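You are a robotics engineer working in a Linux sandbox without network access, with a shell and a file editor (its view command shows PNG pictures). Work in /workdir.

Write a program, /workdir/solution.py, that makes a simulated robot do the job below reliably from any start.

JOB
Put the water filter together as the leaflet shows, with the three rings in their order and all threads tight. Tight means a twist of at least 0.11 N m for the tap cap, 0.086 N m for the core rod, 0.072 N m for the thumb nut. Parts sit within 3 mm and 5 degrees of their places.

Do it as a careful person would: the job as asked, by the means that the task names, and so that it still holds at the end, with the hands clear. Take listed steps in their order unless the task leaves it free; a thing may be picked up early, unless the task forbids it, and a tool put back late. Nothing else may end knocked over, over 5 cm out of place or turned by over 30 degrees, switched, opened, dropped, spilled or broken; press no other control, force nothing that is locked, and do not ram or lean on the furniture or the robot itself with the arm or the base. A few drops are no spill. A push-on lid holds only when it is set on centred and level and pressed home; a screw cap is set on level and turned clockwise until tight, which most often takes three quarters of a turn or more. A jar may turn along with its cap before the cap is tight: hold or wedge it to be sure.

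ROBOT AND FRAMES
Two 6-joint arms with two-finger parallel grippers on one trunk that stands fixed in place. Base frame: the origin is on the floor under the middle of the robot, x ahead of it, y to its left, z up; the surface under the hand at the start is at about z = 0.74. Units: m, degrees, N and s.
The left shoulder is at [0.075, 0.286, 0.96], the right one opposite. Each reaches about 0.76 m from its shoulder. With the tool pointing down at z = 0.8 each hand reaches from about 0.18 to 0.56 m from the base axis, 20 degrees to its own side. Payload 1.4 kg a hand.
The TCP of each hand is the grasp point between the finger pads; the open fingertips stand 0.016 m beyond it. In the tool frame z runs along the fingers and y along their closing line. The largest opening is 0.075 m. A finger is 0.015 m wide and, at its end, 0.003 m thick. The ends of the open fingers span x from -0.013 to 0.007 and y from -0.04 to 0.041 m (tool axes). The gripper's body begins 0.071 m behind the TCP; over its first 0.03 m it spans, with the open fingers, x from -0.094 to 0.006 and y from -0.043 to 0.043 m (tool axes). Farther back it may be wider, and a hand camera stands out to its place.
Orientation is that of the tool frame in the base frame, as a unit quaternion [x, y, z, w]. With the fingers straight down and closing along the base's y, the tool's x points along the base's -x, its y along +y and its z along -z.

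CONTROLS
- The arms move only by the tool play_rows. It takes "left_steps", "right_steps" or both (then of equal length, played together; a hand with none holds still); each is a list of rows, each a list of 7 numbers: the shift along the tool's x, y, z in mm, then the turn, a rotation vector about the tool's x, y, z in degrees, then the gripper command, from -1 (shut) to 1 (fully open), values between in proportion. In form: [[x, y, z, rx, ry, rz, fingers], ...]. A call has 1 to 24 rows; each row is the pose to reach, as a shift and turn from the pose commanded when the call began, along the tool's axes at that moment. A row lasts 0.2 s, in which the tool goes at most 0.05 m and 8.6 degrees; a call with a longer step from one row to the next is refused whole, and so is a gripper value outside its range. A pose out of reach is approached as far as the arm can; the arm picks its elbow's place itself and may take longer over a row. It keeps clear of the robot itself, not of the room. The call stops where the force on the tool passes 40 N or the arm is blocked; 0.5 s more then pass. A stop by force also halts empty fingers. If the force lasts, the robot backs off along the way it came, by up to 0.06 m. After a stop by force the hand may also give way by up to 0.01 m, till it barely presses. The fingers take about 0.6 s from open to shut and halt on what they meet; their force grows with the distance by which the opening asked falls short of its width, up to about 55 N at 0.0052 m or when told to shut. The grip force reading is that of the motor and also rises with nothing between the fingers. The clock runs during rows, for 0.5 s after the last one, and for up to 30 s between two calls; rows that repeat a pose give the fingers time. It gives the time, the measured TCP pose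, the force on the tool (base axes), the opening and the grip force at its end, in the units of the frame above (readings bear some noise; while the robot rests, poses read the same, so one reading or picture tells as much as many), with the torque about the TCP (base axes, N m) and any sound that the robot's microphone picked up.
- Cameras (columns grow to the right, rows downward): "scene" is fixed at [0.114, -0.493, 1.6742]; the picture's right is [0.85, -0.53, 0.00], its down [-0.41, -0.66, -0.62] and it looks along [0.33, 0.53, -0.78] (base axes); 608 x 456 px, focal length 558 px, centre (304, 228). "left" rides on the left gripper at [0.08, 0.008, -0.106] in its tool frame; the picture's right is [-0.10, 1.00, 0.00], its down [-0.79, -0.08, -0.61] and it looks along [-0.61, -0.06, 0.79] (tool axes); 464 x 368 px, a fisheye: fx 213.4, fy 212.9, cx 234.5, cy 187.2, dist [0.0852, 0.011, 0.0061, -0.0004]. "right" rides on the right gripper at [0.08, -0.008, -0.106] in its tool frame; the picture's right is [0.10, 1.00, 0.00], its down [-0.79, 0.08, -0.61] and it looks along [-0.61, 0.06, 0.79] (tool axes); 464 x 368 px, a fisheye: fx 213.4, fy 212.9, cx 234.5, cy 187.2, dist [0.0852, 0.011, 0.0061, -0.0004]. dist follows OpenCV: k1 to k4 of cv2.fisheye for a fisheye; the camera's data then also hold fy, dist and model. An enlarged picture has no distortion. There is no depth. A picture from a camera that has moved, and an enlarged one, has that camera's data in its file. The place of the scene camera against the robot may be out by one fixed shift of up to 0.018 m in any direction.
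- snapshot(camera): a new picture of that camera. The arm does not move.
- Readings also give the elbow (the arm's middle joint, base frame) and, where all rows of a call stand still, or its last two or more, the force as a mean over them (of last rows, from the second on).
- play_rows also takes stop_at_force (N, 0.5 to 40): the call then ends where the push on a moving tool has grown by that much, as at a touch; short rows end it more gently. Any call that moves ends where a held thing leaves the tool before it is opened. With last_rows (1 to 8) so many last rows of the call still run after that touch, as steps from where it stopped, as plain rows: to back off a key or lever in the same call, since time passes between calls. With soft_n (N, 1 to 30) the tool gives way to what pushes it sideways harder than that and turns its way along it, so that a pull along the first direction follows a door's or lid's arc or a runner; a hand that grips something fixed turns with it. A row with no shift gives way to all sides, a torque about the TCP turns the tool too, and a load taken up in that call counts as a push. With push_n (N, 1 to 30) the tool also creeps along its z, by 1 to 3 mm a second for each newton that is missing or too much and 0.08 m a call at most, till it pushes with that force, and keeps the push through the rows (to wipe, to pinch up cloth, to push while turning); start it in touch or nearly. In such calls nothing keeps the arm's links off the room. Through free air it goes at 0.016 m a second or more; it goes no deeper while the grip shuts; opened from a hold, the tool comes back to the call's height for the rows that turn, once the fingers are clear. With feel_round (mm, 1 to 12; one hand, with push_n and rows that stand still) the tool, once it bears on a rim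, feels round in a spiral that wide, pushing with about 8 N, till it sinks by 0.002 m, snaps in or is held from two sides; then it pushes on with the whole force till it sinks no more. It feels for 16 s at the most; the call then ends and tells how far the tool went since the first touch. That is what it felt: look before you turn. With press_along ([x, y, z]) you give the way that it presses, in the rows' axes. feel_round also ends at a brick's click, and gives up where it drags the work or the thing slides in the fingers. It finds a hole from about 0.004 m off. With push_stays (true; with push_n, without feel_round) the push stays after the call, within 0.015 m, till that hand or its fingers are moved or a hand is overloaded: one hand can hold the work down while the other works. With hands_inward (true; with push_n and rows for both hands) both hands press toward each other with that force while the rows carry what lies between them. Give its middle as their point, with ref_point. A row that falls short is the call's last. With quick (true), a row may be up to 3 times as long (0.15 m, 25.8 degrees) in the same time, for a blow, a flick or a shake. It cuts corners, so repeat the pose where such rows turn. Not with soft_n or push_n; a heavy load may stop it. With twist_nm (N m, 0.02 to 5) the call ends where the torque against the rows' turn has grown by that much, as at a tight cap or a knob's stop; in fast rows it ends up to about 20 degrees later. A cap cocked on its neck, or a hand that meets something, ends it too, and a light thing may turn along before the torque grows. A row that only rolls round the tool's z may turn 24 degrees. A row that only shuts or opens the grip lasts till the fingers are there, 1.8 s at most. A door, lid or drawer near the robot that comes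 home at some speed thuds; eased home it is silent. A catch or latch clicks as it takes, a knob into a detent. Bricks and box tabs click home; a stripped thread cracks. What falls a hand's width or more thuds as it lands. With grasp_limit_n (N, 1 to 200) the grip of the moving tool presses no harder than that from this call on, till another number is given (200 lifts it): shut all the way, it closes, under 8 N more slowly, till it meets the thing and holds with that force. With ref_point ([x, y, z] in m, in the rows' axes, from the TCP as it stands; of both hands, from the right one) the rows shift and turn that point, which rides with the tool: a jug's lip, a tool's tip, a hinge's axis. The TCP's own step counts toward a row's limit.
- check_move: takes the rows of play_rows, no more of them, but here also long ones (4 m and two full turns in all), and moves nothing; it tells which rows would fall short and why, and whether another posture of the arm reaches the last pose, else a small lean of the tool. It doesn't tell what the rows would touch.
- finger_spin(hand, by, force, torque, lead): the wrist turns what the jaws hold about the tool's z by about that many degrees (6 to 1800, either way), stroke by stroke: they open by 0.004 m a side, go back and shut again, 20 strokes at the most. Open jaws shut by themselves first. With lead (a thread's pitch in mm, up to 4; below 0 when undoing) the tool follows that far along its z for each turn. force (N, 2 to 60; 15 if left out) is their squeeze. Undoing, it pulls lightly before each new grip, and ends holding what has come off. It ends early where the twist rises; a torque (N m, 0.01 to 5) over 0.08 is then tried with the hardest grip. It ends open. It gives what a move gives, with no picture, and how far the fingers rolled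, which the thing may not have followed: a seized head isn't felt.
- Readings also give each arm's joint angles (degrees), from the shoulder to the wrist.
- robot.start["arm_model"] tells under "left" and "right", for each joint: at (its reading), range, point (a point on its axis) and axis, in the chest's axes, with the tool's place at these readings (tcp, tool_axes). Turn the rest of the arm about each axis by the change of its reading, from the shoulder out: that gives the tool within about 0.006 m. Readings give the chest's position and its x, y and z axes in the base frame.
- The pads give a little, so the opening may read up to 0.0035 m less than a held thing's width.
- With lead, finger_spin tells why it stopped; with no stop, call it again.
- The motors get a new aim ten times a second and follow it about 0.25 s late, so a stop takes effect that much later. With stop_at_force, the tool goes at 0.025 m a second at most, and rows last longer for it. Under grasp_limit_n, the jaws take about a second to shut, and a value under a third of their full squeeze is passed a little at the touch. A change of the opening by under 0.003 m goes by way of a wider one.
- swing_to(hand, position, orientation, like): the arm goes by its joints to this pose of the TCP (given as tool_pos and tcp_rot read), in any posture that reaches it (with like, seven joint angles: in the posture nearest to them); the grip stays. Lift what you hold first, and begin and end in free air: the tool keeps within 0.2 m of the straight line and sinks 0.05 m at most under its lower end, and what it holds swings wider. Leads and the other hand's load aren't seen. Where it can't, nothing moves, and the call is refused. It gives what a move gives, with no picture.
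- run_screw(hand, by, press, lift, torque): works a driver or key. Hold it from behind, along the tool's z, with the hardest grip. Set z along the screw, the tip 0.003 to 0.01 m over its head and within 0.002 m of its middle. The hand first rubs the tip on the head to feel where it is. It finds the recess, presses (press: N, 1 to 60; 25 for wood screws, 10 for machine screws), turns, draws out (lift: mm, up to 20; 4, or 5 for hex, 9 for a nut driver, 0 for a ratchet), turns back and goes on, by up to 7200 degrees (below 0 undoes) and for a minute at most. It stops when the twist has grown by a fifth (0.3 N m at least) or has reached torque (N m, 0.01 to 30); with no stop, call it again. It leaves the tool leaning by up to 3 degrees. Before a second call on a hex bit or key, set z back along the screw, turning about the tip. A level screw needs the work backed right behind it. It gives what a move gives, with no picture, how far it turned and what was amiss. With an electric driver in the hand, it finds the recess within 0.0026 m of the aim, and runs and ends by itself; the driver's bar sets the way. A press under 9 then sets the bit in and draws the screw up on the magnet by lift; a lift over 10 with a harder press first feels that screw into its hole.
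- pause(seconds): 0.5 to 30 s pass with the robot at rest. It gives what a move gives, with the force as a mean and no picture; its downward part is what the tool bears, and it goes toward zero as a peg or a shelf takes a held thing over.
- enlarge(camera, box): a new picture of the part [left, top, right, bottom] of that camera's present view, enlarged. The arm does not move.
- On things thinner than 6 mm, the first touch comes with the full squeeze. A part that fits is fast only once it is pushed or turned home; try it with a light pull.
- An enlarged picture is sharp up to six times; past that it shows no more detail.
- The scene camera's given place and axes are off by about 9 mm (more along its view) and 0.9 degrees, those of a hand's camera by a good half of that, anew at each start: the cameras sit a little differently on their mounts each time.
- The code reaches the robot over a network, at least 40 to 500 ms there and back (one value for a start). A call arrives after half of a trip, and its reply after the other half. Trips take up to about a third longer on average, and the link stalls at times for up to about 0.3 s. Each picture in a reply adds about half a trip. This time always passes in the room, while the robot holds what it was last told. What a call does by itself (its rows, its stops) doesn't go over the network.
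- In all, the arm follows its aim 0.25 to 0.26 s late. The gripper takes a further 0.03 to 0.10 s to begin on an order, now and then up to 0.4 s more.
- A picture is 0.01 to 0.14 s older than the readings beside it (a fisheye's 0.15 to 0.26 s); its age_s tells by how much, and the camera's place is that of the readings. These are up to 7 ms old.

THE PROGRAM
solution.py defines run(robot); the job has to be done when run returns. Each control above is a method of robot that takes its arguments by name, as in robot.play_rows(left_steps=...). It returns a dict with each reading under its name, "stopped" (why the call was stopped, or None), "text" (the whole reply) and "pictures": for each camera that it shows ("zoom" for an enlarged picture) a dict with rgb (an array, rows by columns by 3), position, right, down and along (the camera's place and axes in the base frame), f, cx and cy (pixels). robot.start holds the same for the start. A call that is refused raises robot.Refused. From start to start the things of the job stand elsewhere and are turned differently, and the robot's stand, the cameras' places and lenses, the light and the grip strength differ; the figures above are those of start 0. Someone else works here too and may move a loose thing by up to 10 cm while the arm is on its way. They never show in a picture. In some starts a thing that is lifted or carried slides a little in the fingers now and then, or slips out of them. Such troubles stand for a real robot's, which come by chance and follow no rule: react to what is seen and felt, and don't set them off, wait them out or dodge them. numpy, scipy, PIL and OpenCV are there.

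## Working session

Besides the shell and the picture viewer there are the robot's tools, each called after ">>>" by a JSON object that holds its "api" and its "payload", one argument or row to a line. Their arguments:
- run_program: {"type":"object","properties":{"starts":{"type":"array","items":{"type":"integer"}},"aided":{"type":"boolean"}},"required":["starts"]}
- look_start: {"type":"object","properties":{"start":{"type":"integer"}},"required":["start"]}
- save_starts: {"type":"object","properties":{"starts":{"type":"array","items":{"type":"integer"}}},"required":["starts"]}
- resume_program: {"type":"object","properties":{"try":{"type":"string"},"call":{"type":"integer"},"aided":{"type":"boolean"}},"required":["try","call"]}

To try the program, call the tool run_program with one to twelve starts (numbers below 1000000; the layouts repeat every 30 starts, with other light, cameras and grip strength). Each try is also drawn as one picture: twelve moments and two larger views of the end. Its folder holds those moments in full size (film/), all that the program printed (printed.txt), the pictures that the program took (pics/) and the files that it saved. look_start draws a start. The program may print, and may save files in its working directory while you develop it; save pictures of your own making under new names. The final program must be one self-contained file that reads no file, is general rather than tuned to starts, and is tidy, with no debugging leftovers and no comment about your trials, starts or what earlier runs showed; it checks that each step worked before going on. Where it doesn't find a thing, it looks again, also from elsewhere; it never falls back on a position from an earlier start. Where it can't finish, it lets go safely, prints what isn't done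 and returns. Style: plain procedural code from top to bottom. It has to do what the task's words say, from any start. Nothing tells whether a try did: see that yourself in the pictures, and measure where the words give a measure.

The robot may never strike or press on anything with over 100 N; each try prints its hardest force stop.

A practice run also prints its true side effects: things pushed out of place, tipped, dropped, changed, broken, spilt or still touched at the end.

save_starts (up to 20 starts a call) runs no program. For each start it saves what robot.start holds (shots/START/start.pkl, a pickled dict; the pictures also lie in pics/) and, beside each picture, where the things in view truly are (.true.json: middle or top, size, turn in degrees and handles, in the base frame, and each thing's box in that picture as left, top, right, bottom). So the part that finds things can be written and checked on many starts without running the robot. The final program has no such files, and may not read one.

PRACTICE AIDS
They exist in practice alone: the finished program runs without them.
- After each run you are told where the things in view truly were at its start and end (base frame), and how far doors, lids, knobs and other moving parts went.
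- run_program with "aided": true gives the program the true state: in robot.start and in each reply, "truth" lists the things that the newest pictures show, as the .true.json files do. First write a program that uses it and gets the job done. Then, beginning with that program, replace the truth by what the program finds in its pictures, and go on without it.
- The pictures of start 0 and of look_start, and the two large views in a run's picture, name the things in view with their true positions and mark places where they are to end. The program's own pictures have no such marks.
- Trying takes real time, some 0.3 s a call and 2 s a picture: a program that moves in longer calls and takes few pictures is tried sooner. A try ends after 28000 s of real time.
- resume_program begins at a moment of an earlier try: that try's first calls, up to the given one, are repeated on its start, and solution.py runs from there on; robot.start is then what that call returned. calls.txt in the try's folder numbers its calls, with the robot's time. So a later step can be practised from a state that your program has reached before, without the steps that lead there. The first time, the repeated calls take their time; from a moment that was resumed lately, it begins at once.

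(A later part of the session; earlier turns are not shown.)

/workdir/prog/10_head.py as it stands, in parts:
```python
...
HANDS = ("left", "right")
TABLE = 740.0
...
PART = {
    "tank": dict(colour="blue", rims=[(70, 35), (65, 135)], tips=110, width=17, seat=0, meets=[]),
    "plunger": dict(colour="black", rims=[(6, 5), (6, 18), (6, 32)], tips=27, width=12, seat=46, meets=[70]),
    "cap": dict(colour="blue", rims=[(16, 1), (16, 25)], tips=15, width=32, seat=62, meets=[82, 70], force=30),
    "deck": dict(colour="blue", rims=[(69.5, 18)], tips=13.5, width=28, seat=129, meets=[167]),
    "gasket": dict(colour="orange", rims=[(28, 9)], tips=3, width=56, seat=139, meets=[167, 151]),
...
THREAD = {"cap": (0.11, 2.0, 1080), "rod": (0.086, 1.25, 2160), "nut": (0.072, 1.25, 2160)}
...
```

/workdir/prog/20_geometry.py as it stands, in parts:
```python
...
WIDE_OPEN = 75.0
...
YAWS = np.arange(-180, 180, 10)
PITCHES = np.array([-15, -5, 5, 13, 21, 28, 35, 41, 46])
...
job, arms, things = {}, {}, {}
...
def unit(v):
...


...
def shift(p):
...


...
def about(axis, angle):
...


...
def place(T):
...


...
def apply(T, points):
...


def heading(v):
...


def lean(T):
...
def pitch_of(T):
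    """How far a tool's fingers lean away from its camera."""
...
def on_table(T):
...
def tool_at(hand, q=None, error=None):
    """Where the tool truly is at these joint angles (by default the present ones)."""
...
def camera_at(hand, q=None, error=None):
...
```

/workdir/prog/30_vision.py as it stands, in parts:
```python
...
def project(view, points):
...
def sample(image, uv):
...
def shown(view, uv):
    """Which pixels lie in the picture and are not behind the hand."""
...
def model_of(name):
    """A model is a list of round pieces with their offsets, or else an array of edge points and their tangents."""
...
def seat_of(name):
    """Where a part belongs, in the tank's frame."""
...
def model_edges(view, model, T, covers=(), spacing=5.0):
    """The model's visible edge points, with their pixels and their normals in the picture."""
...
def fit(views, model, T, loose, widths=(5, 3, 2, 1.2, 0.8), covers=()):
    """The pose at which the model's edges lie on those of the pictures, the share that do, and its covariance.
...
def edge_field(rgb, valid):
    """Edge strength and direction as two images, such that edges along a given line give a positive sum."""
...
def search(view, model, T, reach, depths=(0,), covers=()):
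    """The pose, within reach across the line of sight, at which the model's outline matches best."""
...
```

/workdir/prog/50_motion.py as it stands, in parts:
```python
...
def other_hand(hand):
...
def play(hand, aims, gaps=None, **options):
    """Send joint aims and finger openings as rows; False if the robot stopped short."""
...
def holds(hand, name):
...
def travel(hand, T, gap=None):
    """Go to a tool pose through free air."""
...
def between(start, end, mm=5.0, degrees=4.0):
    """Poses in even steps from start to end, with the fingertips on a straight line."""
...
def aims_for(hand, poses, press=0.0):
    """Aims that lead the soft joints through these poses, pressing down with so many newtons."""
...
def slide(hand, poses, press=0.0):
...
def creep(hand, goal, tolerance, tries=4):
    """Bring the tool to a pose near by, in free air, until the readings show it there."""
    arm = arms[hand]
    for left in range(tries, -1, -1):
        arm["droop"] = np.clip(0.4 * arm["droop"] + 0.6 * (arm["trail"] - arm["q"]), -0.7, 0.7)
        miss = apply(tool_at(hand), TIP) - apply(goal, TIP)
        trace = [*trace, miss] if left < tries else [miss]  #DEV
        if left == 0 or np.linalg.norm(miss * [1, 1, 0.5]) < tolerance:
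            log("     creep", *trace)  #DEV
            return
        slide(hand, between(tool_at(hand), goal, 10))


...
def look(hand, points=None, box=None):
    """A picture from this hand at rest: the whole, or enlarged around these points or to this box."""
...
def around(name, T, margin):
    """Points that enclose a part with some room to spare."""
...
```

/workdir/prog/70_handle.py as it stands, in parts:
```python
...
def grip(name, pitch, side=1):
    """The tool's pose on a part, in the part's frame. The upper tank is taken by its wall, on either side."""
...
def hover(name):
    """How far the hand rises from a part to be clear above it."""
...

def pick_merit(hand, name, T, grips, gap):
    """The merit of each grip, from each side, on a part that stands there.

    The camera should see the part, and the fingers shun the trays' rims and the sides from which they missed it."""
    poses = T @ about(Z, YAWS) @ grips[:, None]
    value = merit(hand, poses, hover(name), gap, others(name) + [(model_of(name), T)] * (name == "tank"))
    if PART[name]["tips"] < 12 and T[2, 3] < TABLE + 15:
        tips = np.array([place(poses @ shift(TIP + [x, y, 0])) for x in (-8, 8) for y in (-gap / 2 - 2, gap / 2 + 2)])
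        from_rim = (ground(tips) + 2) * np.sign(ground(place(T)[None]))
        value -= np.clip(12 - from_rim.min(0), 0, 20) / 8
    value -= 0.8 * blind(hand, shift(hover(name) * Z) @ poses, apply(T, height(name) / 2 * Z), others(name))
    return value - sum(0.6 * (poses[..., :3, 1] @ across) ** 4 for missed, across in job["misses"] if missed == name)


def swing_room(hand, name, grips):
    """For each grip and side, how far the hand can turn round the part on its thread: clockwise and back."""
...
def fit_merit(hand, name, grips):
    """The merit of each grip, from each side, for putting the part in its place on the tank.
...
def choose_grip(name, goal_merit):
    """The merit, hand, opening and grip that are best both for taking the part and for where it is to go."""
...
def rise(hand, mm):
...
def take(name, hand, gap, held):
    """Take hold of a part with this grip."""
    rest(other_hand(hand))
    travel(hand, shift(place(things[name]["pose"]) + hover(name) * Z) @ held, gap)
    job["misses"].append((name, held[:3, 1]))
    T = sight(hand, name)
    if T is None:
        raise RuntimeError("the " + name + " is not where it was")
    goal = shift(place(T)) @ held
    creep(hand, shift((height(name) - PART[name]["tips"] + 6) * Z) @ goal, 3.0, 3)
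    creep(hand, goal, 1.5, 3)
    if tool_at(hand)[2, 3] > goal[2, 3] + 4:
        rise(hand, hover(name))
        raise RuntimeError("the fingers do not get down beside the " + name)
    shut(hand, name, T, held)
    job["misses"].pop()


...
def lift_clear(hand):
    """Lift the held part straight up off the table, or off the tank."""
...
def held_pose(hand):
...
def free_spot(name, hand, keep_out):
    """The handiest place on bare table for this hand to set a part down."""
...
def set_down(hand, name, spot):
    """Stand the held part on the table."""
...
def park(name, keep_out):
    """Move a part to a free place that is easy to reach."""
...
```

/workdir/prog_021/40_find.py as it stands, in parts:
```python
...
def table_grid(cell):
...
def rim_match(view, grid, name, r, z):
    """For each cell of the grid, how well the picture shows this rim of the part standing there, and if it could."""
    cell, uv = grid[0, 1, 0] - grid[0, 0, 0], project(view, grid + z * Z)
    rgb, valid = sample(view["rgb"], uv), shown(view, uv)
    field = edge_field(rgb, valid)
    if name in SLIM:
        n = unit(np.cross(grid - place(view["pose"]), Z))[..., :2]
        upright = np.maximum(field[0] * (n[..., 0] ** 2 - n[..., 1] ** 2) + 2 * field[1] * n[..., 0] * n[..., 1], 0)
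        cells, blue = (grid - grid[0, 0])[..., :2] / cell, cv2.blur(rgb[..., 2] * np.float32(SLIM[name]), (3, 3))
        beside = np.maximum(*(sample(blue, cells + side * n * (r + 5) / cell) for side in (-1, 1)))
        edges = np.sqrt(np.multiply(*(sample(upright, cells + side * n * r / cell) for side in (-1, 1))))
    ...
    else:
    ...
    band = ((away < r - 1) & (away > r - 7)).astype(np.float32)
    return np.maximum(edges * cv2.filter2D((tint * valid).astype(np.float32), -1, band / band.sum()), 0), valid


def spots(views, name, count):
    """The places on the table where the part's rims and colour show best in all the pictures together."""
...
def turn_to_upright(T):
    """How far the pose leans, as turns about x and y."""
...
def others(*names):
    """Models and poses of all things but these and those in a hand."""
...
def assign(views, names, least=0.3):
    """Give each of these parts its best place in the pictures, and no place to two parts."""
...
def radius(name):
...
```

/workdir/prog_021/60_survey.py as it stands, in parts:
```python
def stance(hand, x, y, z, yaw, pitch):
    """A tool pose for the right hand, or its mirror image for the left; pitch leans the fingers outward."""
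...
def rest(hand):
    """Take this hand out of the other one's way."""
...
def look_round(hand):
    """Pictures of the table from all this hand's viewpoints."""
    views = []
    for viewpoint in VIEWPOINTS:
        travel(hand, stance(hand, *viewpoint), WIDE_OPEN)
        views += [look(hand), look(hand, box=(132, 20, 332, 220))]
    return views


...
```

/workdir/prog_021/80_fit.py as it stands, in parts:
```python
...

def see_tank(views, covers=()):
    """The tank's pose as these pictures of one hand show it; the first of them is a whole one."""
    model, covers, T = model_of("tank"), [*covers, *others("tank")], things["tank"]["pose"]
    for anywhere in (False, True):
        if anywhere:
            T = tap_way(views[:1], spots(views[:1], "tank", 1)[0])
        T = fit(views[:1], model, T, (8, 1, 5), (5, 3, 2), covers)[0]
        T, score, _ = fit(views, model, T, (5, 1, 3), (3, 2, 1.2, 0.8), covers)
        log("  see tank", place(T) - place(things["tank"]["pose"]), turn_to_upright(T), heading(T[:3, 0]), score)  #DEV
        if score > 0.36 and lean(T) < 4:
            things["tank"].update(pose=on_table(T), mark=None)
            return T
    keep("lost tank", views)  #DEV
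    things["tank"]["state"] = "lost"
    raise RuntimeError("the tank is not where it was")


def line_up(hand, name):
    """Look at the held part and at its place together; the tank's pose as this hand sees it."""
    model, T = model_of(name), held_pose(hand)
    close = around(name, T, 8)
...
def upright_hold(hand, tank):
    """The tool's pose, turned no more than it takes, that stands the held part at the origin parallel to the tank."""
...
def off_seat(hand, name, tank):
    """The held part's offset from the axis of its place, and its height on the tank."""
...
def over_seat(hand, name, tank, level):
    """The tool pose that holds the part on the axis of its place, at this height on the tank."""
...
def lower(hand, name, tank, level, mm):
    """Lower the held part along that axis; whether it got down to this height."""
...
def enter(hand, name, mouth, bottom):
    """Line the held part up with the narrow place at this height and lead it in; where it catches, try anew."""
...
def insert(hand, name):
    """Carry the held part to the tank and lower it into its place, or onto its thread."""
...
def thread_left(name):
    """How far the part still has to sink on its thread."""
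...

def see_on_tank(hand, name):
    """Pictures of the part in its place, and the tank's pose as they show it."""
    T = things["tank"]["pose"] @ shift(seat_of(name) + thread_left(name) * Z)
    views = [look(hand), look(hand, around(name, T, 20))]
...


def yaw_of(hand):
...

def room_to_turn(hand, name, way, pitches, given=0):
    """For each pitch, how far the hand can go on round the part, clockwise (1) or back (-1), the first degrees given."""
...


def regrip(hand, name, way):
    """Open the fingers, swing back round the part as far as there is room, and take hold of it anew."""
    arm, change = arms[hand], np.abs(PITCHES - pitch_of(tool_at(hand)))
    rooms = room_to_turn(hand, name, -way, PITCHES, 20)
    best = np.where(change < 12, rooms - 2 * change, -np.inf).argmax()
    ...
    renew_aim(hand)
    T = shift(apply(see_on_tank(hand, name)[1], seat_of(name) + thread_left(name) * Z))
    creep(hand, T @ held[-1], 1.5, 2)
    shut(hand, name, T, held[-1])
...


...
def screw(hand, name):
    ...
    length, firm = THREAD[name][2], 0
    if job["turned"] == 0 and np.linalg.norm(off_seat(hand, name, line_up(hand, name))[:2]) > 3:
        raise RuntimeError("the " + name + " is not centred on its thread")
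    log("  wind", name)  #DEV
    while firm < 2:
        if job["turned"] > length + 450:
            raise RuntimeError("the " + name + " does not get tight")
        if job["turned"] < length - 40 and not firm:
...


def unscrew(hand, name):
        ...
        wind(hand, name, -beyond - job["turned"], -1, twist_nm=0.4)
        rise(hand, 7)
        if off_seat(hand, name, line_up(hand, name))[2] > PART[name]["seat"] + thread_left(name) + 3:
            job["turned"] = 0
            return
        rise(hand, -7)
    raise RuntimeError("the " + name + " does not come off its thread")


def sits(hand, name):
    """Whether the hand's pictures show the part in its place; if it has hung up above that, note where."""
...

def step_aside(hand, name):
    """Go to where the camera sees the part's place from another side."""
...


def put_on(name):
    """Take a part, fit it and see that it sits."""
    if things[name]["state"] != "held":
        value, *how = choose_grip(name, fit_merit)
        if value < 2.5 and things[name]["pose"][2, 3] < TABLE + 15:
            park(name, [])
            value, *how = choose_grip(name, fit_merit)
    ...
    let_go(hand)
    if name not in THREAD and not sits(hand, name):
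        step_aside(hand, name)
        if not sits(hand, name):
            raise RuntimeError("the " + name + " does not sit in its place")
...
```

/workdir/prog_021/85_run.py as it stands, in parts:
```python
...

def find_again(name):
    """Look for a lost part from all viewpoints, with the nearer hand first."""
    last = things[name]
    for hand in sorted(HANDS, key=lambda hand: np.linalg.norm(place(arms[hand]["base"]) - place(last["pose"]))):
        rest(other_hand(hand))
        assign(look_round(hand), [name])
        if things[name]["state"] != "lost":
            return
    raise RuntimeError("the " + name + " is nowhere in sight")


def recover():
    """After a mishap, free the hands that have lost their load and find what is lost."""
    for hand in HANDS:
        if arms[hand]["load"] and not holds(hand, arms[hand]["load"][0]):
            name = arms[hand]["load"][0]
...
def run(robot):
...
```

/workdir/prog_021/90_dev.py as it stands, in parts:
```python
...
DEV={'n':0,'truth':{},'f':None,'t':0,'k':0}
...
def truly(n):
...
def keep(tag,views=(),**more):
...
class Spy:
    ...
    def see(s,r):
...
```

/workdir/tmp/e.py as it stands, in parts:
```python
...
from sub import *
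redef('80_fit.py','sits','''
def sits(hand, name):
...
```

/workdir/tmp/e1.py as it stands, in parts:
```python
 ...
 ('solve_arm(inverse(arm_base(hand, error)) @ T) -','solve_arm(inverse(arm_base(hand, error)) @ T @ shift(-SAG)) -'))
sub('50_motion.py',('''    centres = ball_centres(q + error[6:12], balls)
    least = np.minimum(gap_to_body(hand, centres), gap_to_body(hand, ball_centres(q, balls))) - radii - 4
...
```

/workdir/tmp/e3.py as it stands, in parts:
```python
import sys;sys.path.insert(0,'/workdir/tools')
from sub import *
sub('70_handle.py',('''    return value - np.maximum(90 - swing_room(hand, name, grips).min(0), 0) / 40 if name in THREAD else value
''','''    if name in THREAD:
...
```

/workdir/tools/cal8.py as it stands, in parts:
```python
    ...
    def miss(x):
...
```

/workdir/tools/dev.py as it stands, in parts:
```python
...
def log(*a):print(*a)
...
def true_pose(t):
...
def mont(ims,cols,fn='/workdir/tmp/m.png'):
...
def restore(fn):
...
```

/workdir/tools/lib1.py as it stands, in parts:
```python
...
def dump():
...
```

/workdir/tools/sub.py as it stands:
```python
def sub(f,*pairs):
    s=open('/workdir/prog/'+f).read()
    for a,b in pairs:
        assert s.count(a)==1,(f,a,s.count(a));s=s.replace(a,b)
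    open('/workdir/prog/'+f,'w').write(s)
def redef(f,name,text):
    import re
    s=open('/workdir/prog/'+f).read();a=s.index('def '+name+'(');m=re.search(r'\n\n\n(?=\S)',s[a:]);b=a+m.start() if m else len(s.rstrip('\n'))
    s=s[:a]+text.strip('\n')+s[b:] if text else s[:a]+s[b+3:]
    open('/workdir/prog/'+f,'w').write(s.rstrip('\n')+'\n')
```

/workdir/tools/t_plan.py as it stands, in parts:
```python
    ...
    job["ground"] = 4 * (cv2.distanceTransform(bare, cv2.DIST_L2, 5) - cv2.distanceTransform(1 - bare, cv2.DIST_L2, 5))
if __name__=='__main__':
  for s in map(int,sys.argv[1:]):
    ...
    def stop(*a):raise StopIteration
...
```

View /workdir/tmp/m.png

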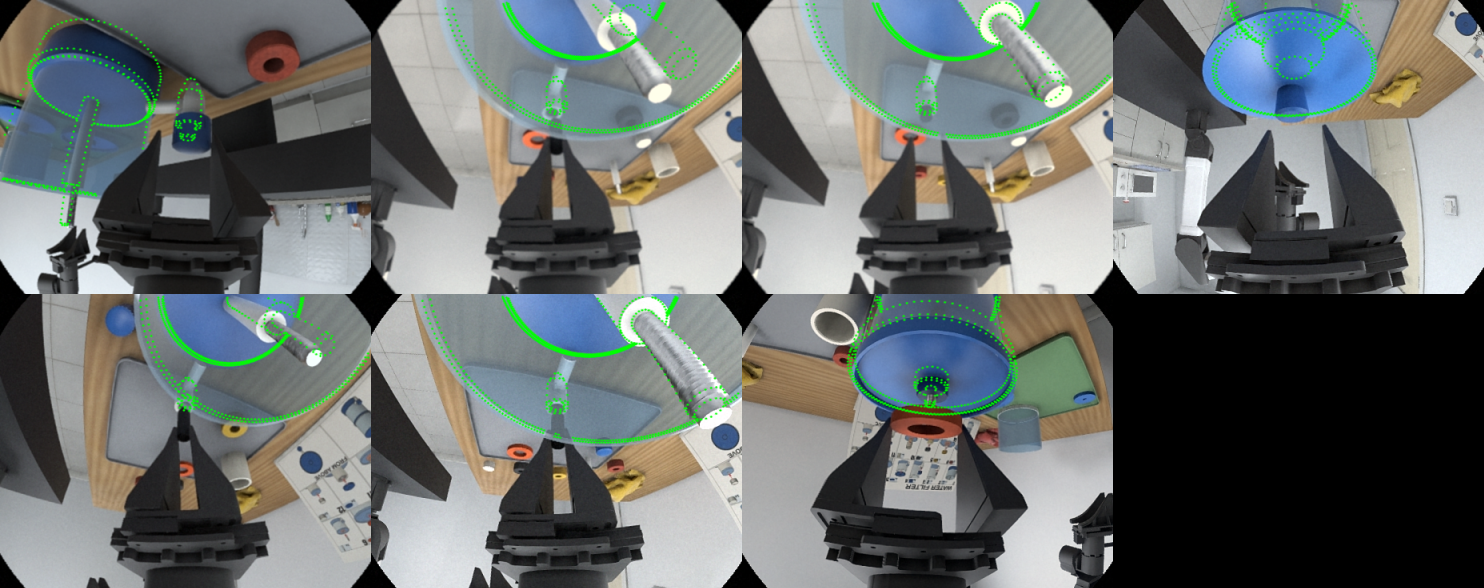

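```bash
cd /workdir && cat > tools/t_see.py <<'E'
from dev import *
import random
from multiprocessing import Pool
def v0(views,model,covers,T):
    T = fit(views[:1], model, T, (8, 1, 5), (5, 3, 2), covers)[0]
    return fit(views, model, T, (5, 1, 3), (3, 2, 1.2, 0.8), covers)[:2]
def v1(views,model,covers,T):
    T = fit(views[:1], model, T, (8, 0.05, 5), (5, 3, 2), covers)[0]
    return fit(views, model, T, (5, 0.3, 3), (3, 2, 1.2, 0.8), covers)[:2]
def v2(views,model,covers,T):
    T = search(views[0], model, T, 30, (-10,0,10), covers)
    T = fit(views[:1], model, T, (8, 0.05, 5), (3, 2), covers)[0]
    return fit(views, model, T, (5, 0.3, 3), (3, 2, 1.2, 0.8), covers)[:2]
def slid(view,model,T,covers,reach,cell):
    points,uv,n=model_edges(view,model,T,covers,4)
    g=np.mgrid[-reach:reach+1:cell,-reach:reach+1:cell,0:1].reshape(3,-1).T
    uv=project(view,apply(T,points)+g[:,None]);a,b=(sample(f,uv) for f in edge_field(view['rgb'],view['mask']==0))
    s=((a*(n[:,0]**2-n[:,1]**2)+2*b*n[:,0]*n[:,1])*shown(view,uv)).mean(1)
    return shift(g[s.argmax()])@T
def v3(views,model,covers,T):
    T = slid(views[0],model,T,covers,30,1.5)
    T = fit(views[:1], model, T, (8, 0.05, 5), (3, 2), covers)[0]
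    return fit(views, model, T, (5, 0.3, 3), (3, 2, 1.2, 0.8), covers)[:2]
V=[v0,v1,v2,v3]
def one(f):
    d=restore(f);n=os.path.basename(f)[6:-4].split('_',1)[-1].replace('_',' ');views=d['views'];model=model_of('tank');covers=[(model_of(n),d['T']),*others('tank',n)]
    rg=np.random.default_rng(abs(hash(f))%1000);out=[]
    for mag in (0,8,16,28):
        a=rg.uniform(0,360);T0=shift(mag*about(Z,a)[:3,0])@on_table(d['tank'])@about(Z,rg.normal()*mag/4)
        for v in V:
            t=time.process_time();T,s=v(views,model,covers,T0);p=seat_of(n)*[1,1,0]+PART[n]['meets'][-1]*Z
            out.append((np.linalg.norm(apply(T,p)-apply(d['tank'],p)),s,lean(T),T[2,3]-TABLE,time.process_time()-t))
    return f,n,np.array(out).reshape(4,len(V),5)
if __name__=='__main__':
    fs=[f for f in sorted(glob.glob('runs/021_*/k*_line_*.pkl')+glob.glob('runs/021_*/k*_done_*.pkl'))];random.seed(1);random.shuffle(fs)
    R=Pool(2).map(one,fs[:110]);pickle.dump(R,open('tmp/see.pkl','wb'));A=np.array([r[2] for r in R])
    print('ok share (rows: offset; cols: variant)\n',(A[...,0]<2).mean(0));print('time',A[...,4].mean((0,1)))
    g=A[...,0]<2;print('good score pct',np.percentile(A[...,1][g],[0,1,5,25,50]),'bad',np.percentile(A[...,1][A[...,0]>4],[50,75,95,99,100]))
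    print('lean good',np.percentile(A[...,2][g],[50,95,100]),'z',np.percentile(A[...,3][g],[0,5,95,100]))
E
time python tools/t_see.py
```

```text
ok share (rows: offset; cols: variant)
 [[1.   0.99 0.94 0.99]
 [0.91 0.93 0.91 0.99]
 [0.33 0.41 0.82 0.9 ]
 [0.02 0.02 0.72 0.83]]
time [0.16 0.16 0.18 0.26]
good score pct [0.26 0.42 0.5  0.55 0.6 ] bad [0.21 0.36 0.49 0.61 0.61]
lean good [0.3  0.8  1.82] z [-2.15  0.09  2.93  8.2 ]
real	2m52.274s
user	5m21.958s
sys	0m9.522s
```

```bash
cd /workdir && cat > tmp/e4.py <<'E'
import sys;sys.path.insert(0,'/workdir/tools')
from sub import *
s=open('/workdir/prog/30_vision.py').read()
open('/workdir/prog/30_vision.py','w').write(s+'''

def search_table(view, model, T, reach, spins, covers=()):
    """The pose, slid over the table within reach and turned by one of these angles, that matches best."""
    field, best = edge_field(view["rgb"], view["mask"] == 0), (0, T)
    steps = np.linspace(-reach, reach, 2 * int(3 * reach ** 0.5) + 1)
    moves = np.stack(np.meshgrid(steps, steps, 0), -1).reshape(-1, 3)
    for turned in T @ about(Z, spins):
        points, _, n = model_edges(view, model, turned, covers, 4)
        if len(points) > 5:
            uv = project(view, apply(turned, points) + moves[:, None])
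            straight, slanted = (sample(image, uv) * shown(view, uv) for image in field)
            score = (straight * (n[:, 0] ** 2 - n[:, 1] ** 2) + 2 * slanted * n[:, 0] * n[:, 1]).mean(1)
            if score.max() > best[0]:
                best = score.max(), shift(moves[score.argmax()]) @ turned
    return best[1]
''')
redef('80_fit.py','see_tank','''
def see_tank(views, covers=()):
    """The tank's pose as these pictures of one hand show it; the first of them is a whole one."""
    model, covers, best = model_of("tank"), [*covers, *others("tank")], (0, None)
    for reach, spins in ((12, [0]), (25, [0, -4, 4, -8, 8, -13, 13]), (110, [0])):
        T = search_table(views[0], model, things["tank"]["pose"], reach, spins, covers)
        T = fit(views[:1], model, T, (8, 0.05, 5), (3, 2), covers)[0]
        T, score, _ = fit(views, model, T, (5, 0.5, 3), (3, 2, 1.2, 0.8), covers)
        log("  see tank", place(T) - place(things["tank"]["pose"]), turn_to_upright(T), heading(T[:3, 0]), score)  #DEV
        if score > best[0] + 0.02 and lean(T) < 3 and abs(T[2, 3] - TABLE) < 10:
            best = score, T
        if best[0] > 0.5:
            break
    if best[0] < 0.3:
        keep("lost tank", views)  #DEV
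        things["tank"]["state"] = "lost"
        raise RuntimeError("the tank is not where it was")
    things["tank"].update(pose=on_table(best[1]), state="loose", mark=None)
    return best[1]
''')
E
python tmp/e4.py; cat > tools/t_see2.py <<'E'
from dev import *
import random,dev
from multiprocessing import Pool
L=[];dev.log=lambda *a:L.append(a);dev.keep=lambda *a,**k:0
def one(f):
    d=restore(f);n=os.path.basename(f)[6:-4].split('_',1)[-1].replace('_',' ');views=d['views'];covers=[(model_of(n),d['T'])];things.pop(n,0)
    rg=np.random.default_rng(len(f)+int(os.path.basename(f)[1:5]));out=[]
    for mag,sp in ((0,0),(8,2),(20,6),(70,2)):
        a=rg.uniform(0,360);things['tank']['pose']=shift(mag*about(Z,a)[:3,0])@on_table(d['tank'])@about(Z,rg.normal()*sp);L.clear()
        t=time.process_time();p=seat_of(n)*[1,1,0]+PART[n]['meets'][-1]*Z
        try:T=see_tank(views,covers);e=np.linalg.norm(apply(T,p)-apply(d['tank'],p))
        except RuntimeError:e=-1
        out.append((e,max(l[-1] for l in L),len(L),time.process_time()-t))
    return f,n,np.array(out)
if __name__=='__main__':
    fs=[f for f in sorted(glob.glob('runs/021_*/k*_line_*.pkl')+glob.glob('runs/021_*/k*_done_*.pkl'))];random.seed(2);random.shuffle(fs)
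    R=Pool(2).map(one,fs[:130]);A=np.array([r[2] for r in R]);e=A[...,0]
    print('ok',((e>=0)&(e<2)).mean(0),'lost',(e<0).mean(0),'time',A[...,3].mean(0))
    for f,n,a in R:
        if ((a[:3,0]<0)|(a[:3,0]>2)).any():print(f[5:],a[:,0],a[:,1])
    print([(n,round(a[3,0]),round(a[3,1],2)) for f,n,a in R if a[3,0]>2 or a[3,0]<0])
E
time python tools/t_see2.py
```

```text
ok [0.98 0.98 0.91 0.88] lost [0.01 0.01 0.01 0.06] time [0.27 0.27 0.44 1.25]
021_start5/k0126_line_plunger.pkl [ 1.15  0.99 14.54  2.14] [0.38 0.38 0.36 0.39]
021_start10/k0500_line_black_ring.pkl [0.02 0.02 3.44 0.03] [0.61 0.61 0.5  0.61]
021_start4/k0120_line_plunger.pkl [ 0.   0.  18.7  0. ] [0.51 0.51 0.42 0.51]
021_start14/k0128_line_plunger.pkl [-1. -1. -1. -1.] [0.28 0.28 0.28 0.29]
021_start5/k0863_done_lid.pkl [ 0.1   0.07  6.01 -1.  ] [0.47 0.46 0.46 0.23]
021_start16/k0826_done_lid.pkl [ 0.53  0.52 10.87  5.29] [0.54 0.54 0.36 0.38]
021_start3/k0758_done_lid.pkl [0.8  6.11 7.49 8.36] [0.44 0.33 0.57 0.46]
021_start16/k0566_line_sleeve.pkl [2.28 2.3  2.28 2.18] [0.57 0.57 0.57 0.55]
021_start5/k0117_line_plunger.pkl [ 0.19  0.24 20.77  0.3 ] [0.38 0.38 0.34 0.38]
021_start14/k0100_line_plunger.pkl [ 0.    0.   17.93 -1.  ] [0.42 0.42 0.37 0.14]
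021_start9/k0124_line_cap.pkl [ 0.02  0.02 10.04  0.02] [0.54 0.54 0.45 0.54]
021_start9/k0536_done_plate.pkl [1.07 1.06 3.14 1.05] [0.67 0.67 0.53 0.67]
[('plunger', 2, np.float64(0.39)), ('lid', -1, np.float64(0.12)), ('cap', 6, np.float64(0.42)), ('plunger', -1, np.float64(0.29)), ('lid', -1, np.float64(0.23)), ('lid', 5, np.float64(0.38)), ('cap', -1, np.float64(0.28)), ('lid', -1, np.float64(0.22)), ('lid', 5, np.float64(0.4)), ('lid', 8, np.float64(0.46)), ('sleeve', 2, np.float64(0.55)), ('deck', -1, np.float64(0.2)), ('deck', 3, np.float64(0.32)), ('deck', -1, np.float64(0.26)), ('plunger', -1, np.float64(0.14)), ('deck', 8, np.float64(0.41))]
real	2m39.898s
user	4m35.239s
sys	0m15.725s
```

```bash
cd /workdir && cat > tmp/e5.py <<'E'
import sys;sys.path.insert(0,'/workdir/tools')
from sub import *
sub('80_fit.py',('((12, [0]), (25,','((16, [0]), (25,'),('if best[0] > 0.5:\n            break\n    if best[0] < 0.3','if best[0] > 0.52:\n            break\n    if best[0] < 0.3'))
sub('70_handle.py',('''    return value - sum(0.6 * (poses[..., :3, 1] @ across) ** 4 for missed, across in job["misses"] if missed == name)
''','''    return value - shunned(poses, "take " + name)
'''),('''def pick_merit(''','''def shunned(poses, step):
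    """For each tool pose, how much it is like those with which this step has failed."""
    return sum(0.6 * (poses[..., :3, 1] @ across) ** 4 for failed, across in job["misses"] if failed == step)


def pick_merit('''),('''and the fingers shun the trays' rims and the sides from which they missed it.''','''and the fingers should keep off the trays' rims.'''),
('job["misses"].append((name, held[:3, 1]))','job["misses"].append(("take " + name, held[:3, 1]))'))
redef('80_fit.py','insert','''
def circling(T, width):
    """Poses that circle out from this one by so many mm, and back."""
    return shift(about(Z, np.arange(16) * 60)[:, :3, 0] * width * np.sin(np.linspace(0.3, np.pi, 16))[:, None]) @ T


def bring(hand, name):
    """Carry the held part to above its place; the tank's pose as the hand sees it there."""
    tank = things["tank"]["pose"]
    held = upright_hold(hand, tank)
    lift_clear(hand)
    value = fit_merit(hand, name, held[None])[0]
    if value.max() < -2:
        set_down(hand, name, free_spot(name, hand, []))
        raise RuntimeError("the " + name + " has slid in the fingers")
    above = shift(apply(tank, seat_of(name) * [1, 1, 0] + (PART[name]["meets"][0] + 16) * Z)) @ about(Z, YAWS) @ held
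    goal = above[np.argmax(value - shunned(above, "bring " + name))]
    job["misses"].append(("bring " + name, goal[:3, 1]))
    travel(hand, goal)
    return line_up(hand, name)


def insert(hand, name):
    """Carry the held part to the tank and lower it into its place, or onto its thread."""
    meets, bottom, tank = PART[name]["meets"], PART[name]["seat"] + thread_left(name), bring(hand, name)
    creep(hand, over_seat(hand, name, tank, meets[0] + 5), 2, 2)
    if len(meets) > 1 and not lower(hand, name, tank, meets[1] + 5, 6):
        raise RuntimeError("the " + name + " catches on the way to its place")
    tank = enter(hand, name, meets[-1], bottom)
    for shake in (0, 2, 4):
        if shake:
            slide(hand, circling(over_seat(hand, name, tank, off_seat(hand, name, tank)[2] + 1), shake))
        if off_seat(hand, name, tank)[2] < bottom + 2 or lower(hand, name, tank, bottom, 6):
            down = over_seat(hand, name, tank, bottom - 0.5)
            slide(hand, circling(down, 4) if name == "cap" else [down] * 2, press=2.5)
            log("  pressed", off_seat(hand, name, tank), truly(name))  #DEV
            return
    keep("stuck " + name, [look(hand), look(hand, around(name, held_pose(hand), 20))])  #DEV
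    if name in THREAD or off_seat(hand, name, tank)[2] > min(bottom + 6, meets[-1] - 3):
        raise RuntimeError("the " + name + " does not go all the way down")
''')
redef('80_fit.py','room_to_turn','''
def room_to_turn(hand, name, way, given=0):
    """For each pitch, how far the hand can go on round the part, clockwise (1) or back (-1), the first degrees given."""
    side = round((yaw_of(hand) - way * given - YAWS[0]) / 10)
    room = swing_room(hand, name, grip(name, PITCHES))[int(way < 0), :, side % len(YAWS)]
    return np.minimum(room + way * (yaw_of(hand) - YAWS[0] - 10 * side), 180)


def room_ahead(hand, name, way):
    return room_to_turn(hand, name, way)[np.abs(PITCHES - pitch_of(tool_at(hand))).argmin()]
''')
sub('80_fit.py',('room_to_turn(hand, name, -way, PITCHES, 20)','room_to_turn(hand, name, -way, 20)'))
redef('80_fit.py','wind','''
def stroke(hand, name, angle, press, **options):
    """Turn the held part clockwise, pressing down, and lead it back to where it first stood; False at a stop."""
    steps = np.linspace(0, angle, int(abs(angle) / 13) + 3)[1:]
    centre, end = place(held_pose(hand)), yaw_of(hand) - angle
    per_degree = np.r_[np.clip(job["axis"] - centre[:2], -7, 7) / 140, -np.sign(angle) * THREAD[name][1] / 360]
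    path = centre + np.outer(np.abs(steps), per_degree)
    aims = aims_for(hand, shift(path) @ about(Z, -steps) @ shift(-centre) @ tool_at(hand), press)
    ran = play(hand, aims, quick=True, **options)
    job["turned"] += angle - (yaw_of(hand) - end + 180) % 360 + 180
    log("  stroke", job["turned"], ran, job["reply"][hand + "_ft_torque"][2], job["axis"] - centre[:2], place(held_pose(hand)) - path[-1], round(pitch_of(tool_at(hand))), truly(name))  #DEV
    if not holds(hand, name):
        raise RuntimeError("the fingers have lost the " + name)
    return ran


def wind(hand, name, angle, press, **options):
    """Turn the held part by so many degrees clockwise, stroke by stroke; a stop ends it early."""
    way, goal = np.sign(angle), job["turned"] + angle
    for _ in range(int(abs(angle) / 20) + 1):
        size = way * (goal - job["turned"])
        if size < 5:
            return
        room = room_ahead(hand, name, way)
        if room < min(size, 15):
            room = regrip(hand, name, way)
        if not stroke(hand, name, way * min(size, room), press, **options):
            return


def stays_on(hand, name):
    """Whether the thread holds the held part against a light pull."""
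    start = tool_at(hand)
    slide(hand, between(start, shift(8 * Z) @ start, 3))
    lifted = off_seat(hand, name, line_up(hand, name))[2] - PART[name]["seat"] - thread_left(name)
    log("  pull", lifted, place(tool_at(hand)) - place(start), truly(name))  #DEV
    if lifted > 3.5:
        job["turned"] = 0
        return False
    slide(hand, between(tool_at(hand), start, 2))
    return True


def start_thread(hand, name):
    """Give the held part its first turn, and see that the thread has caught it."""
    job["axis"] = place(held_pose(hand))[:2]
    stroke(hand, name, max(room_ahead(hand, name, 1), 10), 2.5)
    if not stays_on(hand, name):
        raise RuntimeError("the thread has not caught the " + name)
''')
sub('80_fit.py',('''    if job["turned"] == 0 and np.linalg.norm(off_seat(hand, name, line_up(hand, name))[:2]) > 3:
        raise RuntimeError("the " + name + " is not centred on its thread")
    log("  wind", name)  #DEV
''','''    log("  wind", name)  #DEV
    if job["turned"] == 0:
        start_thread(hand, name)
'''),('''        rise(hand, 7)
        if off_seat(hand, name, line_up(hand, name))[2] > PART[name]["seat"] + thread_left(name) + 3:
            job["turned"] = 0
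            return
        rise(hand, -7)
''','''        if not stays_on(hand, name):
            return
'''))
redef('80_fit.py','step_aside','''
def stand_back(hand):
    """Go to where the camera sees the whole tank."""
    at = place(things["tank"]["pose"])
    out = (at - place(arms[hand]["base"])) * [1, 1, 0]
    travel(hand, shift(at - 130 * unit(out) + 280 * Z) @ about(Z, heading(out)) @ about(Y, 166))
''')
sub('80_fit.py',('''    if name not in THREAD and not sits(hand, name):
        step_aside(hand, name)
''','''    if name == "lid" or name not in THREAD and not sits(hand, name):
        stand_back(hand)
'''),('''    if things[name]["state"] != "held":
        value,''','''    if things[name]["state"] != "held":
        if job["turned"]:
            things[name]["pose"] = shift(apply(things["tank"]["pose"], seat_of(name) + thread_left(name) * Z))
        value,'''))
sub('60_survey.py',('''        travel(hand, stance(hand, *viewpoint), WIDE_OPEN)
        views +=''','''        travel(hand, stance(hand, *viewpoint), None if arms[hand]["load"] else WIDE_OPEN)
        views +='''))
E
python tmp/e5.py; bash tools/seg.sh 021_start6 294 330 . 140 | head -20;  bash tools/seg.sh 021_start0 246 275 . 140 | head -20; grep -h candidate runs/021_start6/out.txt | tail -4
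```

```text
[294 305] line up gasket in hand [-1.1 -0.2 -0.7] [-0.3 0.5] 0.95
[294 305] see tank [7.7 5.6 3.8] [1.6 -2.8] -147.98 0.34
[294 305] see tank [201.7 118.7 -25.2] [0.1 1.4] 13.14 0.1
[294 305] TROUBLE the tank is not where it was
[295 308] TROUBLE the fingers have lost the gasket
[298 311] still moving [-0.7 0.2 0.6]
[299 311] sight gasket [3.2 -7 6.8] [-2.6 1.3] 0.18 0.15
[308 317] still moving [0.6 -0.5 0]
[318 325] still moving [0 -1 0]
[246 280] see tank [-5 -0.9 2.1] [0.1 -0.5] -129.48 0.35
[246 280] see tank [-5 -0.3 2.2] [0.1 -0.3] -118.02 0.35
[246 280] TROUBLE the tank is not where it was
[246 280] tight way -1.26 [-4.5 40]
[261 293] grip cap 2.56 left 51 pitch, yaw, side, ahead 5 -90 1 0.2
[263 298] still moving [0.5 -0.6 0.6]
[264 298] sight cap [-2.7 -1.7 1.7] [-1.3 0.3] 0.74 0.99
[265 300] creep [6.5 -0.8 26.1] [1.2 1.4 -0.7]
[266 300] creep [1.2 1.4 17.3] [-0.7 -0.6 0.7]
[267 302] shut cap 30.8 26.5 T [-0.3 0.5 62] rel 60 tilt 0 tank [355 -18] -41/0
[267 302] wind cap
[269 304] still moving [1 -0.5 0.8]
[271 304] see tank [0.3 -0.2 1] [-0.1 0.2] 76.1 0.55
[273 312] creep [-94.9 -186.9 2.2] [27 -61.4 36] [28.8 -61.1 36.2]
[274 313] shut cap 27.7 26.4 T [-3.1 -0.4 117] rel 56 tilt 21 tank [437 101] -11/21
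[275 315] stroke 1105.76 True 0.08 [-0.8 0.9 -1] 18 T [-1.8 -0.8 114] rel 56 tilt 19 tank [435 100] -17/19
[275 315] TROUBLE the fingers have lost the cap
[39 27]    candidate tank 0.4 [539.2 -32.6 740. ]  
[39 27]    candidate red ring 0.25 [673.4 440.1 740.1]  had
[39 27]    candidate red ring 0.23 [741.2 453.7 742.5]  had
[39 27]    candidate red ring 0.21 [714.9 417.6 741.3]  had
```

```bash
cd /workdir && cat > tmp/e6.py <<'E'
import sys;sys.path.insert(0,'/workdir/tools')
from sub import *
redef('80_fit.py','see_tank','''
def tank_in(views, covers=()):
    """The tank's pose as these pictures of one hand show it, or None; the first of them is a whole one."""
    model, covers, best = model_of("tank"), [*covers, *others("tank")], (0.28, None)
    for reach, spins in ((16, [0]), (25, [0, -4, 4, -8, 8, -13, 13]), (110, [0])):
        T = search_table(views[0], model, things["tank"]["pose"], reach, spins, covers)
        T = fit(views[:1], model, T, (8, 0.05, 5), (3, 2), covers)[0]
        T, score, _ = fit(views, model, T, (5, 0.5, 3), (3, 2, 1.2, 0.8), covers)
        log("  see tank", place(T) - place(things["tank"]["pose"]), turn_to_upright(T), heading(T[:3, 0]), score)  #DEV
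        if score > best[0] + 0.02 and lean(T) < 4 and abs(T[2, 3] - TABLE) < 12:
            best = score, T
        if best[0] > 0.52:
            break
    if best[1] is not None:
        things["tank"].update(pose=on_table(best[1]), state="loose", mark=None)
    return best[1]


def see_tank(views, covers):
    T = tank_in(views, covers)
    if T is None:
        keep("lost tank", views)  #DEV
        things["tank"]["state"] = "lost"
        raise RuntimeError("the tank is not where it was")
    return T
''')
sub('80_fit.py',('''        if job["turned"]:
            things[name]["pose"] = shift(apply(things["tank"]["pose"], seat_of(name) + thread_left(name) * Z))
        value, *how = choose_grip(name, fit_merit)
        if value < 2.5 and things[name]["pose"][2, 3] < TABLE + 15:
            park(name, [])
            value, *how = choose_grip(name, fit_merit)
        if value < 0:
            raise RuntimeError("no hand can fit the " + name)
        take(name, *how)
''','''        pick_up(name)
'''),('''def put_on(''','''def pick_up(name):
    """Take a part so that it can be fitted; from an awkward place it is moved to a better one first."""
    fresh = things[name]["pose"][2, 3] < TABLE + 15
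    if fresh:
        job["turned"] = 0
    elif job["turned"]:
        things[name]["pose"] = on_thread(name, things["tank"]["pose"])
    value, *how = choose_grip(name, fit_merit)
    if fresh and value < 2.5:
        park(name, [])
        value, *how = choose_grip(name, fit_merit)
    if value < 0:
        raise RuntimeError("no hand can fit the " + name)
    take(name, *how)


def put_on('''),('''def see_on_tank(''','''def on_thread(name, tank):
    return shift(apply(tank, seat_of(name) + thread_left(name) * Z))


def see_on_tank('''),('T = things["tank"]["pose"] @ shift(seat_of(name) + thread_left(name) * Z)','T = on_thread(name, things["tank"]["pose"])'),
('''    T = shift(apply(see_on_tank(hand, name)[1], seat_of(name) + thread_left(name) * Z))
''','''    T = on_thread(name, see_on_tank(hand, name)[1])
    if np.linalg.norm(place(T) - place(things[name]["pose"])) > 18:
        rise(hand, hover(name))
        raise RuntimeError("the " + name + " is no longer between the fingers")
'''))
sub('50_motion.py',('''            return
        slide(hand, between(tool_at(hand), goal, 10))''','''            return
        if np.linalg.norm(miss[:2]) > 40:
            raise RuntimeError("the hand is far from where it should be")
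        slide(hand, between(tool_at(hand), goal, 10))'''))
redef('85_run.py','find_again','''
def find_again(name):
    """Look for a lost part with both hands, the nearer one first."""
    last = place(things[name]["pose"])
    for hand in sorted(HANDS, key=lambda hand: np.linalg.norm(place(arms[hand]["base"]) - last)):
        rest(other_hand(hand))
        if name == "tank" and "deck" in job["fitted"]:
            stand_back(hand)
            tank_in([look(hand)])
        else:
            assign(look_round(hand), [name])
        if things[name]["state"] != "lost":
            return
    raise RuntimeError("the " + name + " is nowhere in sight")
''')
E
python tmp/e6.py; cat > tools/t_up.py <<'E'
from dev import *
import dev
dev.log=lambda *a:0
from multiprocessing import Pool
def load(run):
    d=restore(run+'/k*_survey.pkl');views=d['views'];m=restore(run+'/k*_mapped.pkl')
    dev.SAG=0*Z if int(run[5:8])<22 else -6.5*Z
    for v in views:v['pose']=camera_at(v['hand'],v['q'])
    return views,m
def one(run):
    views,m=load(run);n='upper tank';tt=true_pose(m['truth'][n]);off=place(things['lid']['pose'])-place(true_pose(m['truth']['lid']))
    S=spots(views,n,8);d=[np.linalg.norm((place(T)-place(tt)-off)[:2]) for T in S]
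    sc=[fit(views,model_of(n),T,(2,.3,3),(1.5,1,.7))[1] for T in S[:4]]
    return f"{run[5:]} {place(tt)} rank {np.argmin(d)} d {min(d):.1f} {np.array(sc)} true {fit(views,model_of(n),shift(off)@tt,(5,.3,3),(2,1.5,1,.7))[1]:.2f}"
if __name__=='__main__':
    print(*Pool(2).map(one,sorted(glob.glob('runs/021_*')+glob.glob('runs/020_start[278]')+glob.glob('runs/020_start1[123]'))),sep='\n')
E
time python tools/t_up.py
```

```text
020_start11 [460. 373. 744.] rank 0 d 2.5 [0.57 0.17 0.24 0.14] true 0.58
020_start12 [460. 373. 744.] rank 0 d 4.2 [0.47 0.26 0.25 0.14] true 0.48
020_start13 [520. 322. 744.] rank 0 d 4.7 [0.45 0.19 0.2  0.16] true 0.51
020_start2 [544. 422. 744.] rank 0 d 4.6 [0.4  0.24 0.14 0.15] true 0.49
020_start7 [572. 318. 744.] rank 0 d 2.7 [0.42 0.14 0.11 0.22] true 0.43
020_start8 [522. 319. 744.] rank 0 d 3.0 [0.47 0.19 0.11 0.22] true 0.50
021_start0 [460. 373. 744.] rank 1 d 1.8 [0.28 0.39 0.22 0.17] true 0.50
021_start1 [472. 321. 744.] rank 0 d 3.0 [0.48 0.16 0.23 0.24] true 0.47
021_start10 [461. 318. 744.] rank 1 d 0.3 [0.19 0.48 0.21 0.12] true 0.49
021_start14 [510. 323. 744.] rank 0 d 4.1 [0.39 0.2  0.12 0.14] true 0.44
021_start15 [460. 273. 744.] rank 0 d 2.3 [0.53 0.21 0.21 0.13] true 0.53
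021_start16 [546. 367. 744.] rank 0 d 2.9 [0.46 0.15 0.22 0.12] true 0.47
021_start19 [445. 422. 744.] rank 6 d 49.6 [0.23 0.14 0.23 0.15] true 0.51
021_start3 [510. 373. 744.] rank 0 d 1.2 [0.54 0.21 0.15 0.15] true 0.52
021_start4 [460. 323. 744.] rank 0 d 4.1 [0.49 0.22 0.19 0.14] true 0.49
021_start5 [461. 323. 744.] rank 0 d 0.5 [0.54 0.27 0.21 0.12] true 0.54
021_start6 [491. 319. 744.] rank 0 d 4.7 [0.43 0.2  0.11 0.23] true 0.48
021_start9 [509. 215. 744.] rank 0 d 3.4 [0.38 0.13 0.16 0.08] true 0.43
real	0m10.053s
user	0m18.648s
sys	0m0.281s
```

```bash
cd /workdir && cat > tools/t_up2.py <<'E'
from t_up import *
def smap(views,name,rims,cell):
    grid = table_grid(cell)
    total, seen = np.zeros((2,) + grid.shape[:2])
    for view in views:
        coarse = grid[::8, ::8]
        rows, columns = np.nonzero(shown(view, project(view, coarse)) & (np.linalg.norm(coarse - place(view["pose"]), axis=2) < 600))
        if len(rows) > 8:
            cut = np.s_[8 * rows.min():8 * rows.max() + 8, 8 * columns.min():8 * columns.max() + 8]
            scores, valid = zip(*(rim_match(view, grid[cut], name, r, z) for r, z in rims))
            weight = np.all(valid, 0) * (400 / np.linalg.norm(grid[cut] - place(view["pose"]), axis=2)) ** 2
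            total[cut] += weight * np.prod(np.add(scores, 0.01), 0) ** (0.5 / len(rims))
            seen[cut] += weight
    return grid,total / (seen + 0.5)
VAR=[([(64,12),(64,118)],4),([(64,12),(64,118)],2.5),([(64,12)],3),([(64,118)],3),([(64,2)],3),([(65,2),(65,118)],3),([(65,2),(64,13),(65,120)],3)]
def two(run):
    views,m=load(run);n='upper tank';tt=place(true_pose(m['truth'][n]))+place(things['lid']['pose'])-place(true_pose(m['truth']['lid']));out=[]
    for rims,cell in VAR:
        g,s=smap(views,n,rims,cell);d=np.linalg.norm((g-tt)[...,:2],axis=2);free=d>30
        for k,t in things.items():
            if k!=n and t['state']=='loose':free&=np.linalg.norm((g-place(t['pose']))[...,:2],axis=2)>60+radius(k)
        out.append(f"{s[d<6].max():.2f}/{s[d>10].max():.2f}/{s[free].max():.2f}")
    return run[5:]+' '+'  '.join(out)
if __name__=='__main__':
    views,m=load('runs/021_start19');mont([cv2.resize(v['rgb'],None,fx=.7,fy=.7,interpolation=cv2.INTER_AREA) for v in views if v['hand']=='left'][::2],5)
    print(*Pool(2).map(two,['runs/021_start%d'%k for k in (19,0,10,9,14,6,1,5)]),sep='\n')
E
time python tools/t_up2.py
```

```text
021_start19 0.23/0.39/0.28  0.24/0.37/0.29  0.41/0.59/0.36  0.33/0.38/0.33  0.40/0.58/0.35  0.23/0.38/0.28  0.24/0.43/0.28
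021_start0 0.37/0.41/0.29  0.40/0.41/0.29  0.43/0.52/0.39  0.37/0.33/0.33  0.44/0.48/0.38  0.39/0.41/0.28  0.39/0.45/0.30
021_start10 0.41/0.42/0.28  0.45/0.39/0.29  0.51/0.52/0.32  0.38/0.37/0.32  0.52/0.51/0.33  0.42/0.39/0.28  0.44/0.45/0.29
021_start9 0.45/0.40/0.27  0.47/0.40/0.29  0.51/0.56/0.38  0.46/0.39/0.31  0.50/0.51/0.40  0.46/0.42/0.27  0.47/0.41/0.29
021_start14 0.50/0.45/0.30  0.52/0.42/0.29  0.50/0.60/0.33  0.51/0.46/0.36  0.51/0.58/0.35  0.51/0.43/0.29  0.51/0.46/0.28
021_start6 0.48/0.47/0.27  0.52/0.44/0.27  0.52/0.56/0.33  0.49/0.43/0.31  0.52/0.55/0.36  0.50/0.44/0.27  0.50/0.48/0.26
021_start1 0.48/0.45/0.28  0.51/0.44/0.28  0.49/0.56/0.34  0.49/0.40/0.29  0.49/0.54/0.35  0.50/0.44/0.27  0.50/0.46/0.28
021_start5 0.43/0.43/0.28  0.46/0.42/0.27  0.51/0.53/0.32  0.42/0.36/0.31  0.49/0.52/0.34  0.45/0.42/0.26  0.46/0.46/0.28
real	0m15.752s
user	0m28.850s
sys	0m0.370s
```

View /workdir/tmp/m.png

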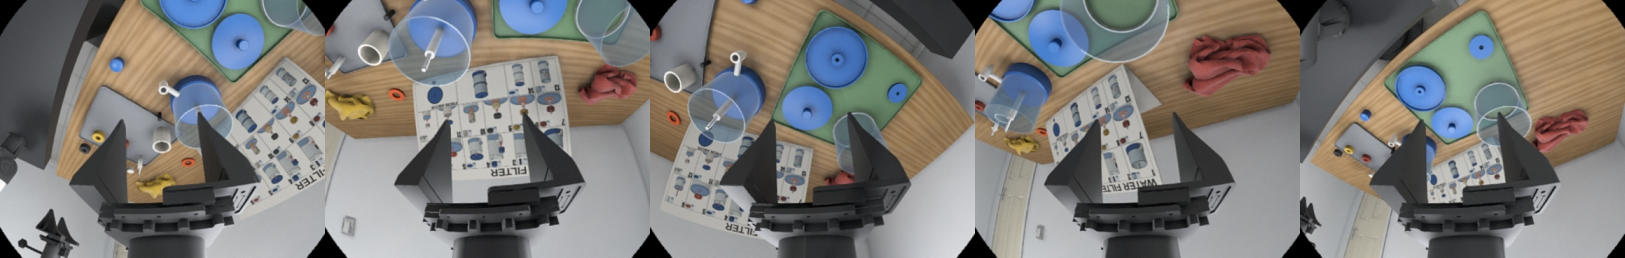

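```bash
cd /workdir && cat > tools/t_assign.py <<'E'
from t_up import *
def three(run):
    views,m=load(run);tt={n:true_pose(t) for n,t in m['truth'].items()};L=[];dev.log=lambda *a:L.append(a)
    off=np.median([place(t['pose'])-place(tt[n]) for n,t in things.items() if n in tt],0)
    things.clear();assign(views,PART);out=''
    for n in PART:
        good=[l[2] for l in L if l[1]==n and np.linalg.norm((l[3]-place(tt[n])-off)[:2])<12];bad=[l[2] for l in L if l[1]==n and np.linalg.norm((l[3]-place(tt[n])-off)[:2])>=12]
        g,b=max(good+[0]),max(bad+[0])
        if g<0.42 or b>0.27:out+=f' {n} {g:.2f}/{b:.2f}'+'!!'*bool(g<=0.3 or b>g)
    return run[5:]+out
if __name__=='__main__':
    print(*Pool(2).map(three,sorted(sum([glob.glob('runs/'+a) for a in sys.argv[1:]],[]))),sep='\n')
E
python tools/t_assign.py '021_*' '020_start[278]' '020_start1[123]' > tmp/p1.txt; cat > tmp/e7.py <<'E'
import sys;sys.path.insert(0,'/workdir/tools')
from sub import *
sub('40_find.py',('''    return np.maximum(edges * cv2.filter2D((tint * valid).astype(np.float32), -1, band / band.sum()), 0), valid
''','''    tinted, share = (cv2.filter2D(image.astype(np.float32), -1, band / band.sum()) for image in (tint * valid, valid))
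    return np.maximum(edges * tinted, 0) / np.maximum(share, 0.5) ** 2, share
'''),('weight = np.all(valid, 0) * (400 /','weight = (np.min(shares, 0) * 400 /'),('scores, valid = zip','scores, shares = zip'),
('standing there, and if it could."""','standing there, and how much."""'))
E
python tmp/e7.py; python tools/t_assign.py '021_*' '020_start[278]' '020_start1[123]' > tmp/p2.txt; cat tmp/p1.txt; echo; cat tmp/p2.txt
```

```text
020_start11
020_start12
020_start13
020_start2 sleeve 0.41/0.00 upper tank 0.40/0.00
020_start7
020_start8 tank 0.37/0.00 rod 0.40/0.24 sleeve 0.37/0.00
021_start0 tank 0.41/0.00 upper tank 0.39/0.00
021_start1
021_start10 tank 0.41/0.00
021_start14 tank 0.39/0.00 upper tank 0.39/0.00
021_start15
021_start16 tank 0.39/0.00
021_start19 tank 0.40/0.00 upper tank 0.00/0.00!!
021_start3 tank 0.40/0.00
021_start4
021_start5
021_start6
021_start9 tank 0.38/0.00 yellow ring 0.41/0.29 upper tank 0.38/0.00

020_start11
020_start12 upper tank 0.40/0.00
020_start13
020_start2 sleeve 0.41/0.00 upper tank 0.40/0.00
020_start7
020_start8 tank 0.37/0.00 rod 0.40/0.24 sleeve 0.37/0.00
021_start0 tank 0.41/0.00 upper tank 0.39/0.00
021_start1
021_start10 tank 0.41/0.00
021_start14 tank 0.39/0.00 upper tank 0.39/0.00
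021_start15
021_start16 tank 0.39/0.00
021_start19 tank 0.40/0.00
021_start3 tank 0.40/0.00
021_start4
021_start5
021_start6
021_start9 tank 0.38/0.00 yellow ring 0.41/0.29 upper tank 0.38/0.00
```

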